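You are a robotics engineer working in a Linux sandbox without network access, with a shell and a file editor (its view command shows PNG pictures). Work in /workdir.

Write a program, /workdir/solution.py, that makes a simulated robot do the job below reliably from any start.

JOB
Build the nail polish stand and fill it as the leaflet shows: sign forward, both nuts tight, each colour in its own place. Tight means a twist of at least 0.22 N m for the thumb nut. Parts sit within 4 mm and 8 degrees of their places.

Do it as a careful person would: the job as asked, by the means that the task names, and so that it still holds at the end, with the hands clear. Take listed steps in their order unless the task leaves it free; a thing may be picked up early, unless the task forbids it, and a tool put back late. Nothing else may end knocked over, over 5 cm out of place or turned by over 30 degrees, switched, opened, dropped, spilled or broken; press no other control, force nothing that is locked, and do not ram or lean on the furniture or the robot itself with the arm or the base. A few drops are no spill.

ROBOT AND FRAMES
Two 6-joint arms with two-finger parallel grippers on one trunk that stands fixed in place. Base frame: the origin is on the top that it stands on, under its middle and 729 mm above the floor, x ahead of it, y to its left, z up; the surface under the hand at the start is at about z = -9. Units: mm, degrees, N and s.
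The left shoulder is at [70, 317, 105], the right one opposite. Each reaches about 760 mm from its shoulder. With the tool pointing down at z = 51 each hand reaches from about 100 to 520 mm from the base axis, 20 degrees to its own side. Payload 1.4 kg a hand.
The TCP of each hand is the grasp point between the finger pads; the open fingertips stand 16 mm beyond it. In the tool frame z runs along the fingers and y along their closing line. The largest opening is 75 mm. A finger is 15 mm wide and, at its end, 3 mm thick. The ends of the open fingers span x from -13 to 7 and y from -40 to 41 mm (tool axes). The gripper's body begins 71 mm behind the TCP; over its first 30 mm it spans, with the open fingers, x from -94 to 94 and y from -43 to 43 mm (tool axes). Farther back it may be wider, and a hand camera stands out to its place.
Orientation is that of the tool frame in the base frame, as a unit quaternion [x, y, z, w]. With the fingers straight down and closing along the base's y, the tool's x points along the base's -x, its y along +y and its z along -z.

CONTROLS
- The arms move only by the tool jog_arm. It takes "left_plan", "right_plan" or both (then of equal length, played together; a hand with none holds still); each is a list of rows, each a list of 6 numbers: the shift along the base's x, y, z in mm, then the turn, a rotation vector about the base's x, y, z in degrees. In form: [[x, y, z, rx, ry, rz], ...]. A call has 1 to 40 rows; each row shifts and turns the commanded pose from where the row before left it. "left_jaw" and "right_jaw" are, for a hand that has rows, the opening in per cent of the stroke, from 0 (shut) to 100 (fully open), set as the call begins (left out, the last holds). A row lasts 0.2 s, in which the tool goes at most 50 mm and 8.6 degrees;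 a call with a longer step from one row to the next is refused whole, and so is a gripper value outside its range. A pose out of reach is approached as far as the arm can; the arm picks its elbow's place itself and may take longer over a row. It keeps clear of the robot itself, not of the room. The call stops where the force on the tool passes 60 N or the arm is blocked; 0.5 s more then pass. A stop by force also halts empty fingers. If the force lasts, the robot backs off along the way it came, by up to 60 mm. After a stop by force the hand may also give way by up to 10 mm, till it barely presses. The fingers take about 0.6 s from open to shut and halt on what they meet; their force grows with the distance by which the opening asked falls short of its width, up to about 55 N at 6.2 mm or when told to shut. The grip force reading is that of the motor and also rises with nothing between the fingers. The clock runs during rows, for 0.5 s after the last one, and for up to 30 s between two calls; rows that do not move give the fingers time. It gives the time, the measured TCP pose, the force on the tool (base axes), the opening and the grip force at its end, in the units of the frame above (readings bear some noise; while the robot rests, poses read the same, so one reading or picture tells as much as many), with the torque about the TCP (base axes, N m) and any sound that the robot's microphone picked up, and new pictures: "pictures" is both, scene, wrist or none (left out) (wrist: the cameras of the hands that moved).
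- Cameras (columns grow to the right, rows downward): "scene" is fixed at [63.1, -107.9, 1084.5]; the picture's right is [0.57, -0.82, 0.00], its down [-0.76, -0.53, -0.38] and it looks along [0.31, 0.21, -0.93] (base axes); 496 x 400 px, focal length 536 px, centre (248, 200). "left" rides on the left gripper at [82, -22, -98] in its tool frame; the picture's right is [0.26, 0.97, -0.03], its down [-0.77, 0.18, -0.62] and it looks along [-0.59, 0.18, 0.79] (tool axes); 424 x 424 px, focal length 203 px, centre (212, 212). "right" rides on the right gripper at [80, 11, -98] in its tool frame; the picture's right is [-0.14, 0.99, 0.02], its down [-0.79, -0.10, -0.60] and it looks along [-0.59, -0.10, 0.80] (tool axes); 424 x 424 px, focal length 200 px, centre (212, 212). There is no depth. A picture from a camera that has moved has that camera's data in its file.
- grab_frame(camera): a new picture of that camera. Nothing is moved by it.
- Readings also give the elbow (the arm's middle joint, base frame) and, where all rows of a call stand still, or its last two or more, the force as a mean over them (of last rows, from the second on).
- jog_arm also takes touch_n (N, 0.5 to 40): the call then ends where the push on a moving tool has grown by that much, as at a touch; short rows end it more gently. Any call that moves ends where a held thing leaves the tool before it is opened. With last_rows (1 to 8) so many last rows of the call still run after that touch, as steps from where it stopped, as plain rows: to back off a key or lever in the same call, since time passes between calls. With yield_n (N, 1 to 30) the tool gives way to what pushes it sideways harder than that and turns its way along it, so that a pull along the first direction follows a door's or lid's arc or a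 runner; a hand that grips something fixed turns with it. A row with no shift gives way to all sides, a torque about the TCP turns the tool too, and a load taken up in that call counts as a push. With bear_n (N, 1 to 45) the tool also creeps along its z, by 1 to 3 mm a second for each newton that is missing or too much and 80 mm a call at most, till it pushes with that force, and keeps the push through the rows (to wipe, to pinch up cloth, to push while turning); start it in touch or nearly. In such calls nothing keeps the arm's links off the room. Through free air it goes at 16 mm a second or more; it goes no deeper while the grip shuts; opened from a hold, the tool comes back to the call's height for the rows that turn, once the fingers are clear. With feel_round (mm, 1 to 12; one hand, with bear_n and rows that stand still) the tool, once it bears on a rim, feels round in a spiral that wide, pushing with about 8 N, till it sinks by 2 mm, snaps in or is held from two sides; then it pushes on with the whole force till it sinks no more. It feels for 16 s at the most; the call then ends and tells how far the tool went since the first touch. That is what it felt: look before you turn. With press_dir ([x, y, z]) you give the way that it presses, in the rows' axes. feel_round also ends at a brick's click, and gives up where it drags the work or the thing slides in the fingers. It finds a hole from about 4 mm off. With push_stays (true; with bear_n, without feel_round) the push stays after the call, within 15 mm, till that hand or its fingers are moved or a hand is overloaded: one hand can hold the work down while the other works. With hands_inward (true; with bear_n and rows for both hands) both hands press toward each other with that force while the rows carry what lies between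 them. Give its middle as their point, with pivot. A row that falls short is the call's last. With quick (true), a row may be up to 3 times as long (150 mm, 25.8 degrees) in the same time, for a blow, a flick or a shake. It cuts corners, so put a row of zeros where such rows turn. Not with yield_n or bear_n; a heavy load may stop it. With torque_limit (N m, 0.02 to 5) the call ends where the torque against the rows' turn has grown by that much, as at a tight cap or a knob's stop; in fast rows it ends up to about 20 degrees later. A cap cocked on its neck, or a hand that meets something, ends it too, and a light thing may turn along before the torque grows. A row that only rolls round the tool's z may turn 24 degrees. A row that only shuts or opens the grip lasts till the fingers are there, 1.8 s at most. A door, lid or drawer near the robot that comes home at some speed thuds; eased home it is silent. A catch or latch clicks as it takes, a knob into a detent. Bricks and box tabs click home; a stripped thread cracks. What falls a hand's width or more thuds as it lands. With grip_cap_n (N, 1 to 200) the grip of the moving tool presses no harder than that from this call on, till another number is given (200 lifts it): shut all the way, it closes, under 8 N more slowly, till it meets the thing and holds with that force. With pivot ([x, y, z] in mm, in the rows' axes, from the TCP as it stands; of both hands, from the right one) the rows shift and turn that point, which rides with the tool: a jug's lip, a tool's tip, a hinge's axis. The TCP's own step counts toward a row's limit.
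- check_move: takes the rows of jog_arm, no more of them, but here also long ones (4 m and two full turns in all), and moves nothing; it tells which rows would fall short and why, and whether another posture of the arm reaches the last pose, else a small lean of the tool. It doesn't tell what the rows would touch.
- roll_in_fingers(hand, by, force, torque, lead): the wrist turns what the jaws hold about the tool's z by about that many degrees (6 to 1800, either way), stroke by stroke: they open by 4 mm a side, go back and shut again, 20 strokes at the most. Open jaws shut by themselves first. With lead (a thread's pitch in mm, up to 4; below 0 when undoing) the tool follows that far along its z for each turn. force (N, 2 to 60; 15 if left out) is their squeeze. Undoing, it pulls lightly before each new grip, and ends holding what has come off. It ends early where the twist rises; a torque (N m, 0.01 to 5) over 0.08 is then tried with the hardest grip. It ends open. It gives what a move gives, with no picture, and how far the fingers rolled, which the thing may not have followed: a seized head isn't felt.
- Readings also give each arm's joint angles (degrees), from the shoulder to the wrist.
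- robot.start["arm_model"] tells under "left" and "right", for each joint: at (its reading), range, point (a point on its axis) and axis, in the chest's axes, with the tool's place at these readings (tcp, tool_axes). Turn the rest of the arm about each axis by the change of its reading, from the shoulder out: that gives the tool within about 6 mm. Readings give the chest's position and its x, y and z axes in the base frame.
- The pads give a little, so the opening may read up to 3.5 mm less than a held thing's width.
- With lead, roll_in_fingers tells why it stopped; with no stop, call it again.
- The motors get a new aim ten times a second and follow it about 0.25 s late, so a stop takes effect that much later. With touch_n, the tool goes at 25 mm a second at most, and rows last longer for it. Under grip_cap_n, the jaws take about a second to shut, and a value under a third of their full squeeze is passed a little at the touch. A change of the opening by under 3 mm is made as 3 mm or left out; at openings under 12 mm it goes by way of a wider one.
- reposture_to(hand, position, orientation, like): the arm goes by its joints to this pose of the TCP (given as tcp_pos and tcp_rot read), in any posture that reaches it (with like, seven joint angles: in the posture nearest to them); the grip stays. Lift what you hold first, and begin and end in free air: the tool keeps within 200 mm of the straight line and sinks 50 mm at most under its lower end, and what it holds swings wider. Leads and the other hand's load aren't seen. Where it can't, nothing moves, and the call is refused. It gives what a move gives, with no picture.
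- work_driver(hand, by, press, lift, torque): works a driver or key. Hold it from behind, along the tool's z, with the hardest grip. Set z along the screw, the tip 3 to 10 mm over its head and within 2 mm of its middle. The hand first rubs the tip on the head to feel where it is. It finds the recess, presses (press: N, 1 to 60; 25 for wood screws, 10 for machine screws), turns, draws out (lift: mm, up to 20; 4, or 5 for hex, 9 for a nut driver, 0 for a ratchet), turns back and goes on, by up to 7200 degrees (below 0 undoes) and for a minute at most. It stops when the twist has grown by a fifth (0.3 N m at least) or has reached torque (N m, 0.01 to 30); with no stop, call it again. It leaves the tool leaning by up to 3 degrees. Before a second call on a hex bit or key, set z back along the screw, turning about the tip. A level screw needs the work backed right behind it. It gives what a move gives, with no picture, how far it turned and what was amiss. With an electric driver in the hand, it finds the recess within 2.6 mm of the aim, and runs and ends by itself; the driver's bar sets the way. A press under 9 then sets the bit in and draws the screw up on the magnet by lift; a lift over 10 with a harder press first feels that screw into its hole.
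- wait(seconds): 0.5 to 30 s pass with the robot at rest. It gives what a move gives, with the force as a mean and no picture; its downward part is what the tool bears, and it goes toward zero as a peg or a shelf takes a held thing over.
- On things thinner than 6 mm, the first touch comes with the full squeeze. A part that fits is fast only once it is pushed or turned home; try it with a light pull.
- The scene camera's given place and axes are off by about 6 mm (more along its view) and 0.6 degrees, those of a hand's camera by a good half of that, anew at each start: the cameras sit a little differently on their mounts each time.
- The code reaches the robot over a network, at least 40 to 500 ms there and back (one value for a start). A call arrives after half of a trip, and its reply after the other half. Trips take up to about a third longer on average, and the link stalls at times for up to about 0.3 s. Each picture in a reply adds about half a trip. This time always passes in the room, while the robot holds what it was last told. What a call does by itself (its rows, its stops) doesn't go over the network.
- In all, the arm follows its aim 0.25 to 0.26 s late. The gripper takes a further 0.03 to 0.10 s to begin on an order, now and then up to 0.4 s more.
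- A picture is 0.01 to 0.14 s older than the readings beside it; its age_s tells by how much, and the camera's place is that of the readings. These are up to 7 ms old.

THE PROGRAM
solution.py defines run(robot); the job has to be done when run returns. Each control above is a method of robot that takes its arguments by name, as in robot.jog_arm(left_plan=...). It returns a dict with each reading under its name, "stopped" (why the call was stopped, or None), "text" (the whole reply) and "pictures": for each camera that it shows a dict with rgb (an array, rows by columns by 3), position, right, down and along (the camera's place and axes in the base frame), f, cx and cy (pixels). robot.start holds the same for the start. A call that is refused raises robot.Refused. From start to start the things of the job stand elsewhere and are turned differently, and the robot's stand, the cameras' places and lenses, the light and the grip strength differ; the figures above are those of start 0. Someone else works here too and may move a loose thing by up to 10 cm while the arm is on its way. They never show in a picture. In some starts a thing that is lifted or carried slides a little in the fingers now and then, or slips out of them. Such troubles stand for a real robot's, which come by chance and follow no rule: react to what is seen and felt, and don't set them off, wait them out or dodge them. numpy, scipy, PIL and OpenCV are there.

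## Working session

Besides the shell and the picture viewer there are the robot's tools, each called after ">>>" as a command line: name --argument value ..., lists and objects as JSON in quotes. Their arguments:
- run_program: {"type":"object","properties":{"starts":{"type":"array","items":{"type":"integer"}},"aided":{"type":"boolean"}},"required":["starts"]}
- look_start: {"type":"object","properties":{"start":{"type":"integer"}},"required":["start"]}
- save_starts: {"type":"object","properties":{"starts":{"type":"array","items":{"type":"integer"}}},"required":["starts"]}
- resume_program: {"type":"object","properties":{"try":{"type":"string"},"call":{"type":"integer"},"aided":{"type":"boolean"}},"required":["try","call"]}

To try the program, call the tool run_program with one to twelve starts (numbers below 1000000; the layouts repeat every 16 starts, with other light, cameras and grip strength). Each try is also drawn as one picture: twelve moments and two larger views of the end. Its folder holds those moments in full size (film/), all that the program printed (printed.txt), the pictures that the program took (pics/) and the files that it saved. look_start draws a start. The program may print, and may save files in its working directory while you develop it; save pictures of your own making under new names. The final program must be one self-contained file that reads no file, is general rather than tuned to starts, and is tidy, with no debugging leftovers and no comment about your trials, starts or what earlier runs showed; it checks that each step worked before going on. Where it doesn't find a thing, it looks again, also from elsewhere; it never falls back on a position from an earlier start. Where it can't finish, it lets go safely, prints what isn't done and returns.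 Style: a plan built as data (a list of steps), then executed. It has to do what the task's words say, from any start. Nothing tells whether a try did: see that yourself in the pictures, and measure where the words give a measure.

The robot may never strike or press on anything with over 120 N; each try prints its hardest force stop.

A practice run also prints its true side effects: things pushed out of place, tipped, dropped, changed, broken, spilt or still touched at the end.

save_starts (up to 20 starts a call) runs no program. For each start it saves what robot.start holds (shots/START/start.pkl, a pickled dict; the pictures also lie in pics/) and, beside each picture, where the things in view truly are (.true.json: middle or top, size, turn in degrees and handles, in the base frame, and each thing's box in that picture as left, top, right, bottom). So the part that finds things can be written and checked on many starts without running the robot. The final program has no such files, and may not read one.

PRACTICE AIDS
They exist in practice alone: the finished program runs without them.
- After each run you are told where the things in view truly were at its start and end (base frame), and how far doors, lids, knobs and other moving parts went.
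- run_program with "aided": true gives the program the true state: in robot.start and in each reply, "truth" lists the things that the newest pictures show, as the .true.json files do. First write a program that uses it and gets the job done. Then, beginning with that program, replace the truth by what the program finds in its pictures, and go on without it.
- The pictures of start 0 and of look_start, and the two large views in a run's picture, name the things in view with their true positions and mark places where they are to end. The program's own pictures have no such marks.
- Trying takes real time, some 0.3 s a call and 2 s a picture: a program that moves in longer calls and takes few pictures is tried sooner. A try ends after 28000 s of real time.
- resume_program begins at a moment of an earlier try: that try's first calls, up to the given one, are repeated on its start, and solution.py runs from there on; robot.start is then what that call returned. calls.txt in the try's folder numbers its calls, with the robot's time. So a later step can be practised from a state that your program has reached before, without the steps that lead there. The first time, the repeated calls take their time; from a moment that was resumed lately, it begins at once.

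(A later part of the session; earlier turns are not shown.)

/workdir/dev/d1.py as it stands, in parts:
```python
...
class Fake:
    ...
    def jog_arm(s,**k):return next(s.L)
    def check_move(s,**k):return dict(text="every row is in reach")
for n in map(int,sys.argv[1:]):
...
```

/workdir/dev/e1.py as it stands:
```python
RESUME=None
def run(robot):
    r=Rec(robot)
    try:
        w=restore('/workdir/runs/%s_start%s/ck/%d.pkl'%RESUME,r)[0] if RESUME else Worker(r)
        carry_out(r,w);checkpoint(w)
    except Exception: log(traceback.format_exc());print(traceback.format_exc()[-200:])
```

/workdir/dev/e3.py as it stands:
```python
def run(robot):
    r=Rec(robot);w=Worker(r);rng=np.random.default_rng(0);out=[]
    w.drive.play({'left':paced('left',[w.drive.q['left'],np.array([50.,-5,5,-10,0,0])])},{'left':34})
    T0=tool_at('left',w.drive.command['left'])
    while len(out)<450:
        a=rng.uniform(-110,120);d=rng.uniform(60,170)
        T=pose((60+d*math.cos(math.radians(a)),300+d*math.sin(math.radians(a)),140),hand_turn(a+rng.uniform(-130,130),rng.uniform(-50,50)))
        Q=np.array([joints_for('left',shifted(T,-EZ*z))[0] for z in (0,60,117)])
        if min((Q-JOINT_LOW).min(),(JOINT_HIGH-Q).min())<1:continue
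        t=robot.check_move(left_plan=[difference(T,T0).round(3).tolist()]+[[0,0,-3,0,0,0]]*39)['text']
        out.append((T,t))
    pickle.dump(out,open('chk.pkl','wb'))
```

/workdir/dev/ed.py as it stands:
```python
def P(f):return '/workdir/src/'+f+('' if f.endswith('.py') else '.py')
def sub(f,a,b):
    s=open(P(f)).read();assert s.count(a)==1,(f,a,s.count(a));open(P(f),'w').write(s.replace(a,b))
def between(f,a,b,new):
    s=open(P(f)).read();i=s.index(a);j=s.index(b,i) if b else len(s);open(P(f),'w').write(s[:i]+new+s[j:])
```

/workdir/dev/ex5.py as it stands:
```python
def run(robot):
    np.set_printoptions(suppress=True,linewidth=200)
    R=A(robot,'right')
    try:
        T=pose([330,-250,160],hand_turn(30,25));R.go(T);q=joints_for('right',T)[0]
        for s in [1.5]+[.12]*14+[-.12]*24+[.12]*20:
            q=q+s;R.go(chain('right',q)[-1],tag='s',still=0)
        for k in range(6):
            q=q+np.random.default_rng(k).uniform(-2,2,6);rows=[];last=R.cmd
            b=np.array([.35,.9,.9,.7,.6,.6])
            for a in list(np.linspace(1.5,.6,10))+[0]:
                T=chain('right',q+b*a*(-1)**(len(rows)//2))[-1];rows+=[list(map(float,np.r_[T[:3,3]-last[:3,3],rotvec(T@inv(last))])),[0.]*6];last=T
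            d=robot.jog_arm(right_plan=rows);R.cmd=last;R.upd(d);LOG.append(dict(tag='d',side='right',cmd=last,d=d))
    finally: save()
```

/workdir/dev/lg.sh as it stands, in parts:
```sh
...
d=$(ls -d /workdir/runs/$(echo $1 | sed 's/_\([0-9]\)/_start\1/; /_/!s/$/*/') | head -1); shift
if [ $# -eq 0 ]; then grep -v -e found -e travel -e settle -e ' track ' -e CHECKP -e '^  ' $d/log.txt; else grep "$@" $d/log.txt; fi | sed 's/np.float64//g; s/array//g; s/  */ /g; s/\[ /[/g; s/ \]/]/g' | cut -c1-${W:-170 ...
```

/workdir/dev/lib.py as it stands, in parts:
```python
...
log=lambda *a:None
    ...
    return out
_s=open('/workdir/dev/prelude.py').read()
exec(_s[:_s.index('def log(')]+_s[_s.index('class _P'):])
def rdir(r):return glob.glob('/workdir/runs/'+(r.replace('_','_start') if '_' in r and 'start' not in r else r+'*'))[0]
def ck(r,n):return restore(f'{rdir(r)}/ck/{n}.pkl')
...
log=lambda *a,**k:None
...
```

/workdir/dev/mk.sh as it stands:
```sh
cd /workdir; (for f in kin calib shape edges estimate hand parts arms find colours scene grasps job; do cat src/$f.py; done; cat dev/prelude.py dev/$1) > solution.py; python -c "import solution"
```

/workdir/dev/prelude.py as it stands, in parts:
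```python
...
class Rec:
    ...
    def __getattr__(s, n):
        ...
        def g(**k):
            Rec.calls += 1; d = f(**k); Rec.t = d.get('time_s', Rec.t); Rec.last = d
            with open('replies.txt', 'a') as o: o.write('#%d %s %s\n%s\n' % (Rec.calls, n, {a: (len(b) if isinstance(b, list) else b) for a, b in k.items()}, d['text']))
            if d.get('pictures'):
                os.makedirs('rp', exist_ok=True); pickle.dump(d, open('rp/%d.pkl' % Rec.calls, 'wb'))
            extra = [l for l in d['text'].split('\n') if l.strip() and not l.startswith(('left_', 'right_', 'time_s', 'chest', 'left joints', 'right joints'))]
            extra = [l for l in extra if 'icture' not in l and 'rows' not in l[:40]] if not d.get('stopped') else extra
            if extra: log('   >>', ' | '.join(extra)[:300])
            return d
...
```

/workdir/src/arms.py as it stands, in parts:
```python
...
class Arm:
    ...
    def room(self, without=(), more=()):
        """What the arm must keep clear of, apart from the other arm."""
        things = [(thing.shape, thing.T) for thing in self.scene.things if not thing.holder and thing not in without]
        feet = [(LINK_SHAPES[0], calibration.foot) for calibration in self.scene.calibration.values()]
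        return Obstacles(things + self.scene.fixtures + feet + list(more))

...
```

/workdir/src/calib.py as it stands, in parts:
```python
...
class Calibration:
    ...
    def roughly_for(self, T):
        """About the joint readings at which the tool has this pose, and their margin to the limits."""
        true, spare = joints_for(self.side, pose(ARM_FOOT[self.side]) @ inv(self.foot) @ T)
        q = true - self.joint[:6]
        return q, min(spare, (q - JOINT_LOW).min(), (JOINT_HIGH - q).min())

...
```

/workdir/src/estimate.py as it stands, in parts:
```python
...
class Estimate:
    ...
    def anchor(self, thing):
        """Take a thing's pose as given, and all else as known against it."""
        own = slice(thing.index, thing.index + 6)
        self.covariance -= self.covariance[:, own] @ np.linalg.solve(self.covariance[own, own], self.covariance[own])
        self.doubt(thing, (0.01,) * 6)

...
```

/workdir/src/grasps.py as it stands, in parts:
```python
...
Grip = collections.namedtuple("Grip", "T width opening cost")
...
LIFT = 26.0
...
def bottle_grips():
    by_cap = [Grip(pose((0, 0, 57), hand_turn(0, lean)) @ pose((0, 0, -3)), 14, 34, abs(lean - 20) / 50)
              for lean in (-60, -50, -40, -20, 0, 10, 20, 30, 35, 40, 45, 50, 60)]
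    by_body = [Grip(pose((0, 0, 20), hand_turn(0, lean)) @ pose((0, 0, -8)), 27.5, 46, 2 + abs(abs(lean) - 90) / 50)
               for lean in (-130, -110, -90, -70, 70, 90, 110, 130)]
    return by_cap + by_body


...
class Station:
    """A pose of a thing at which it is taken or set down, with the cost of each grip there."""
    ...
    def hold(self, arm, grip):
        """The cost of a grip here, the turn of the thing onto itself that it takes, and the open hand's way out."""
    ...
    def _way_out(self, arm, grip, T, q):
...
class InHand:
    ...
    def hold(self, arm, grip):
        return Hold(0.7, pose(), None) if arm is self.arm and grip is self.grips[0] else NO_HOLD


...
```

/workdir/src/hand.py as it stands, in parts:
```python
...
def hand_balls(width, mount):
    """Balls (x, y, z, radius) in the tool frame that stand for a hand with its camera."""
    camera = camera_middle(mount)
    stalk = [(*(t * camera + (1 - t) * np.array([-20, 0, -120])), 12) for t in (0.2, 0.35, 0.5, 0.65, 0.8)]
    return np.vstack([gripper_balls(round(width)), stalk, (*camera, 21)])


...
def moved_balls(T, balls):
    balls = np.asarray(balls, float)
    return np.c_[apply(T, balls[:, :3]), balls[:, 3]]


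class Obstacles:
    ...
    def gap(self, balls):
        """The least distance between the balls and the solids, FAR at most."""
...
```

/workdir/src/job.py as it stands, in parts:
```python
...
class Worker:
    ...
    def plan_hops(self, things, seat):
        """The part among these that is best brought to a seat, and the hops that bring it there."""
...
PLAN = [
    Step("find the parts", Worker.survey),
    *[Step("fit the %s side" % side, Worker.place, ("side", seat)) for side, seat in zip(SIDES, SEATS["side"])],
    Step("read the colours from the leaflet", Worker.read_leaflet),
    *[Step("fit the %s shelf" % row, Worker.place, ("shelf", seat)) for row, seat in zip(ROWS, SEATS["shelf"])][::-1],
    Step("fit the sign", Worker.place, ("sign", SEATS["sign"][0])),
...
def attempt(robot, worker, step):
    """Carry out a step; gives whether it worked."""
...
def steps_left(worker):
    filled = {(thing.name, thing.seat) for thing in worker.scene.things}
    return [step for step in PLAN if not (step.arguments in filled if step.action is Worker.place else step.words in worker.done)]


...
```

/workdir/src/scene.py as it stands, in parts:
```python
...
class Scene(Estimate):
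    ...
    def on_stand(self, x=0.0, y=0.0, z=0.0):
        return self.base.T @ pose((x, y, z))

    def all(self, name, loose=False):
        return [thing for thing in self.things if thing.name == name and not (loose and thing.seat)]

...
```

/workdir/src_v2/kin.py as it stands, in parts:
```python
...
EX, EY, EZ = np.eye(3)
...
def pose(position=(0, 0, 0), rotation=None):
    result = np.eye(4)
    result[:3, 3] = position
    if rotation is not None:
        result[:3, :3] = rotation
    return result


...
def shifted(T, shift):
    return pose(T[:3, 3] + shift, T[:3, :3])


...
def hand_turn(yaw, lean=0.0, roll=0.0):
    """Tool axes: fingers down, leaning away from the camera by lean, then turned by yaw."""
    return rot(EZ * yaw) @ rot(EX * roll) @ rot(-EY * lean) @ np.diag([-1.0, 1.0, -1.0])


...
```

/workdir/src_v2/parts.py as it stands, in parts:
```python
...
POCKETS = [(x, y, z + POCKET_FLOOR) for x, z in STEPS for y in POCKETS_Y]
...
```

```bash
cd /workdir/dev; cat > h8.py <<'E'
from lib import *
def fm(h):return '%s%.0f'%(h.arm.side[0].upper(),h.cost)
for a in sys.argv[1:]:
    w,=ck('000_0',int(a)) if '_' not in a else ck(a,13);E=w.scene;o=a;t0=time.process_time()
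    for st in PLAN:
        if st.action is Worker.place and st.arguments[0]!='bottle':
            name,seat=st.arguments;t=E.all(name,True)[0];t.T=E.on_stand(*seat);t.seat=seat
    for b in E.all('bottle'):
        s=Station(b,b.T,w.arms[0].room([b]));c=[(s.hold(a,g).cost+g.cost,a.side[0],i) for a in w.arms for i,g in enumerate(s.grips)]
        ok=[x for x in c if x[0]<99]
        if len(ok)<4 or min(c)[0]>3:
            o+='\n   %s %s'%(b.T[:2,3].round(),[(round(float(x[0]),1),x[1],x[2]) for x in ok])
            for p in (0,3,5,11):
                try:o+=' '+'>'.join(map(fm,w.plan_hops([b],POCKETS[p])[1]))
                except Failed:o+=' NONE'
    print(o,flush=True)
E
(timeout 560 python h8.py 96 029_128 97 98 99 100 101 102 103 > /tmp/a.txt 2>&1 &  timeout 560 python h8.py 104 105 106 107 108 109 110 111 > /tmp/b.txt 2>&1; wait); cat /tmp/a.txt /tmp/b.txt | tr '\n' ' ' | sed 's/    /\n/g'
```

```text
96
[112. 394.] [] NONE NONE NONE NONE Traceback (most recent call last):   File "/workdir/dev/h8.py", line 4, in <module>
 w,=ck('000_0',int(a)) if '_' not in a else ck(a,13);E=w.scene;o=a;t0=time.process_time()











~~^^^^^^   File "/workdir/dev/lib.py", line 36, in ck
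 def ck(r,n):return restore(f'{rdir(r)}/ck/{n}.pkl')





~~~~~~~^^^^^^^^^^^^^^^^^^^^^^^^^   File "<string>", line 33, in restore FileNotFoundError: [Errno 2] No such file or directory: '/workdir/runs/029_start128/ck/13.pkl' 104 105 106
[438. 201.] [(3.8, 'l', 3)] L7 L5>L2 L6 L5 107 108 109 110 111 
```

```bash
cd /workdir/dev; ls ../runs/029_start128/ck | sort -n | head -3; timeout 500 python h8.py 97 98 99 100 101 102 103 | tr '\n' ' '; cat > h9.py <<'E'
from lib import *
for r,n in (('000_0',96),('029_128',int(sorted(int(x[:-4]) for x in os.listdir(rdir('029_128')+'/ck'))[1]))):
    w,=ck(r,n);E=w.scene;a=w.arms[0]
    b=min(E.all('bottle'),key=lambda b:np.linalg.norm(b.T[:2,3]-(112,394)));print(r,b.T[:3,3].round(),a.calibration.foot[:3,3].round(),sorted([round(np.linalg.norm(o.T[:2,3]-b.T[:2,3])) for o in E.all('bottle')])[1:3])
    s=Station(b,b.T,a.room([b]))
    for i,g in enumerate(s.grips):
        out=[]
        for c,t in s.turns:
            T=b.T@t@g.T
            if T[2,2]<-.2:
                q,m=a.calibration.roughly_for(T);m2=a.calibration.roughly_for(shifted(T,EZ*LIFT))[1]+1
                balls=hand_balls(g.opening,a.calibration.mount)
                out.append((round(min(m,m2),1),round(s.room.gap(moved_balls(T,balls)),1),round(a.gap(q,s.room,balls[-1:]),1),round(s._way_out(a,g,T,q)[0],1),q.round().tolist()))
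        out=[o for o in out if o[0]>0 and o[1]>-3]
        if out:print(i,round(s.hold(a,g).cost,1),str(sorted(out,key=lambda o:-min(o[:3]))[:1]).replace('np.float64',''))
E
python h9.py
```

```text
0.pkl
17.pkl
52.pkl
97 98 99 100 101    [477. 172.] [(4.8, 'l', 3), (8.1, 'l', 5)] L8 L9 L7 L6 102 103 000_0 [112. 394.   1.] [ 63. 303. 103.] [45, 143]
1 inf [((1.2), (-1.5), (-13.9), 0, [30.0, 21.0, 37.0, -8.0, 18.0, -13.0])]
2 inf [((4.0), (-1.4), (18.4), 0, [31.0, 11.0, 40.0, -11.0, 17.0, -17.0])]
3 7.7 [((9.6), (0.1), (23.5), (0.2), [29.0, -13.0, 48.0, -17.0, 14.0, -32.0])]
4 inf [((12.7), (2.4), (10.3), 0, [42.0, -32.0, 52.0, -20.0, 4.0, -47.0])]
5 inf [((10.7), (-2.3), (36.9), 0, [52.0, -39.0, 54.0, -17.0, -5.0, -72.0])]
6 inf [((8.1), (-2.3), 40.0, 0, [68.0, -40.0, 54.0, -15.0, -15.0, -88.0])]
7 inf [((3.4), (-2.2), 40.0, 0, [84.0, -36.0, 54.0, -10.0, -24.0, -106.0])]
8 inf [((0.6), (-2.2), 40.0, 0, [92.0, -33.0, 54.0, -8.0, -27.0, -115.0])]
029_128 [112. 393.   1.] [ 62. 301. 105.] [45, 143]
1 inf [((1.2), (-1.1), (-14.3), 0, [30.0, 20.0, 36.0, -8.0, 18.0, -13.0])]
2 inf [((4.0), (-1.0), (18.8), 0, [31.0, 11.0, 39.0, -11.0, 17.0, -17.0])]
3 5.5 [((9.7), (0.4), (31.4), (0.7), [28.0, -13.0, 48.0, -17.0, 15.0, -32.0])]
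4 2.7 [((13.8), (2.5), (5.4), (3.0), [45.0, -30.0, 51.0, -21.0, 4.0, -36.0])]
5 inf [((15.0), (0.5), (0.2), 0, [54.0, -39.0, 53.0, -22.0, -3.0, -44.0])]
6 inf [((8.1), (-2.2), 40.0, 0, [68.0, -40.0, 54.0, -15.0, -15.0, -88.0])]
7 inf [((3.3), (-2.2), 40.0, 0, [84.0, -36.0, 53.0, -10.0, -24.0, -107.0])]
8 inf [((0.5), (-2.2), 40.0, 0, [91.0, -33.0, 53.0, -8.0, -28.0, -116.0])]
```

```bash
cd /workdir/dev; cat > p4.py <<'E'
from ed import *
sub('grasps','''    by_cap = [Grip(pose((0, 0, 57), hand_turn(0, lean)) @ pose((0, 0, -3)), 14, 34, abs(lean - 20) / 50)
              for lean in (-60, -50, -40, -20, 0, 10, 20, 30, 35, 40, 45, 50, 60)]
''','''    by_cap = [Grip(pose((0, 0, 57), hand_turn(0, lean)) @ pose((0, 0, -3)), 14, 34, abs(lean - 20) / 50)
              for lean in (-60, -50, -40, -20, 0, 10, 20, 30, 35, 40, 45, 50, 60)]
    by_cap += [Grip(pose((0, 0, 57), hand_turn(yaw, lean)) @ pose((0, 0, -8)), 14, 28, 2.5 + abs(lean - 20) / 50)
               for lean in range(-30, 51, 10) for yaw in (0, 7.5)]
''')
E
python p4.py; python h8.py 96 101 106; cat >> h9.py <<'E'
    g=s.grips[4];h=s.hold(a,g)
    if h.turn is not None:
        T=b.T@h.turn@g.T;B=hand_balls(34,a.calibration.mount);P=moved_balls(T,B);G=[s.room.gap(p[None]) for p in P];k=np.argsort(G)[:3];print(B[k].round(),P[k].round(),np.array(G)[k])
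E
python h9.py | grep -v " inf "
```

```text
96
   [112. 394.] [(6.2, 'l', 15), (5.9, 'l', 16), (5.1, 'l', 17), (5.0, 'l', 18), (5.4, 'l', 19), (5.0, 'l', 20)] L9 L8 L9 L7
101
   [477. 172.] [(4.8, 'l', 3), (8.1, 'l', 5), (8.5, 'l', 14), (5.7, 'l', 15), (5.3, 'l', 16), (6.2, 'l', 17), (9.6, 'l', 21)] L8 L8 L7 L6
106
   [438. 201.] [(3.8, 'l', 3), (6.3, 'l', 14), (5.5, 'l', 15), (5.2, 'l', 16), (5.3, 'l', 17), (5.2, 'l', 18), (7.5, 'l', 19), (5.9, 'l', 20)] L7 L8 L6 L5
000_0 [112. 394.   1.] [ 63. 303. 103.] [45, 143]
3 7.7 [((9.6), (0.1), (23.5), (0.2), [29.0, -13.0, 48.0, -17.0, 14.0, -32.0])]
13 3.4 [((6.5), (1.5), (33.8), (2.9), [25.0, -3.0, 45.0, -14.0, 18.0, -26.0])]
14 3.2 [((6.1), (1.7), (33.5), (3.4), [29.0, -1.0, 43.0, -14.0, 16.0, -23.0])]
15 2.6 [((8.5), (2.1), (28.1), (4.3), [28.0, -13.0, 47.0, -16.0, 14.0, -32.0])]
16 2.4 [((8.4), (2.3), (27.2), (4.7), [32.0, -11.0, 46.0, -16.0, 13.0, -28.0])]
17 2.0 [((10.3), (3.1), (20.8), (6.3), [34.0, -23.0, 49.0, -18.0, 10.0, -39.0])]
18 1.9 [((10.5), (3.3), (18.7), (6.6), [37.0, -21.0, 48.0, -18.0, 9.0, -34.0])]
19 2.5 [((11.5), (4.4), (14.0), (2.0), [42.0, -32.0, 51.0, -19.0, 4.0, -47.0])]
20 2.1 [((12.1), (4.5), (8.0), (5.2), [44.0, -31.0, 50.0, -19.0, 4.0, -41.0])]
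029_128 [112. 393.   1.] [ 62. 301. 105.] [45, 143]
3 5.5 [((9.7), (0.4), (31.4), (0.7), [28.0, -13.0, 48.0, -17.0, 15.0, -32.0])]
4 2.7 [((13.8), (2.5), (5.4), (3.0), [45.0, -30.0, 51.0, -21.0, 4.0, -36.0])]
13 3.1 [((6.5), (1.7), 40.0, (3.4), [24.0, -3.0, 44.0, -14.0, 18.0, -26.0])]
14 3.0 [((6.1), (2.0), 40.0, (3.9), [28.0, -1.0, 43.0, -14.0, 16.0, -23.0])]
15 2.4 [((8.6), (2.4), (35.7), (4.8), [28.0, -13.0, 47.0, -16.0, 14.0, -32.0])]
16 2.3 [((8.5), (2.7), (33.9), (5.3), [32.0, -11.0, 45.0, -16.0, 13.0, -28.0])]
17 1.9 [((10.3), (3.4), (28.8), (6.8), [34.0, -23.0, 49.0, -18.0, 10.0, -39.0])]
18 1.8 [((10.5), (3.7), (24.8), (7.3), [36.0, -21.0, 48.0, -18.0, 9.0, -34.0])]
19 2.0 [((11.6), (4.6), (24.2), (1.9), [42.0, -32.0, 51.0, -19.0, 4.0, -47.0])]
20 2.1 [((12.2), (4.9), (16.0), (5.1), [43.0, -31.0, 50.0, -19.0, 4.0, -41.0])]
[[ 7. 17. 16.  0.]
 [ 7. 17. 11.  0.]
 [ 7. 17.  6.  0.]] [[102. 408.  45.   0.]
 [102. 408.  50.   0.]
 [102. 408.  55.   0.]] [2.51 2.64 2.77]
```

```bash
cd /workdir
python - <<'E'
s=open('/workdir/dev/prelude.py').read()
s=s.replace("""            Rec.calls += 1; d = f(**k); Rec.t""","""            Rec.calls += 1; d = f(**k)
            if n == 'check_move':
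                if 'short' in d['text']: log('   >> CHECK', d['text'][:260])
                return d
            Rec.t""")
open('/workdir/dev/prelude.py','w').write(s)
E
head -5 runs/028*/calls.txt | cut -c1-100; sh dev/mk.sh e1.py; cp -r src src_v3; rm -rf runs/02[0-6]_*/rp runs/02[0-6]_*/tr; cd dev; cat > r1.py <<'E'
from lib import *
import lib
class Stop(Exception):pass
class Fk:
    Refused=KeyError
    def jog_arm(s,**k):raise Stop(len(k.get('left_plan',k.get('right_plan'))))
    def check_move(s,**k):return dict(text='every row is in reach')
lib.log=lambda *a,**k:print('  ',*a) if a[0] in('travel','NOWAY') else None
for r,n in (('029_142',146),('029_140',651),('029_137',767),('029_136',450),('029_136',480)):
    w=ck(r,n)[0];w.drive.robot=Fk();t0=time.process_time();w.troubled=r!='029_140';w.unseen=collections.Counter()
    for a in w.arms:a.balked=[]
    try:attempt(Fk(),w,steps_left(w)[0])
    except Stop as e:print(r,n,repr(e),'%.1f'%(time.process_time()-t0))
E
python r1.py
```

```text
1 2.6 s jog_arm
2 2.7 s check_move
3 2.8 s check_move
4 2.9 s check_move
5 3.0 s check_move
   travel left [ 30. -28.   6. -14.   0.   0.] 3
029_142 146 Stop(26) 0.1
   travel left [-51.44   1.61  10.5  -23.66  15.36  45.06] 4
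029_140 651 Stop(33) 0.7
   travel left [-77.87 -28.02  57.04 -49.59  69.59  67.48] 4
029_137 767 Stop(31) 1.0
029_136 450 Stop(6) 0.0
029_136 480 Stop(6) 0.0
```

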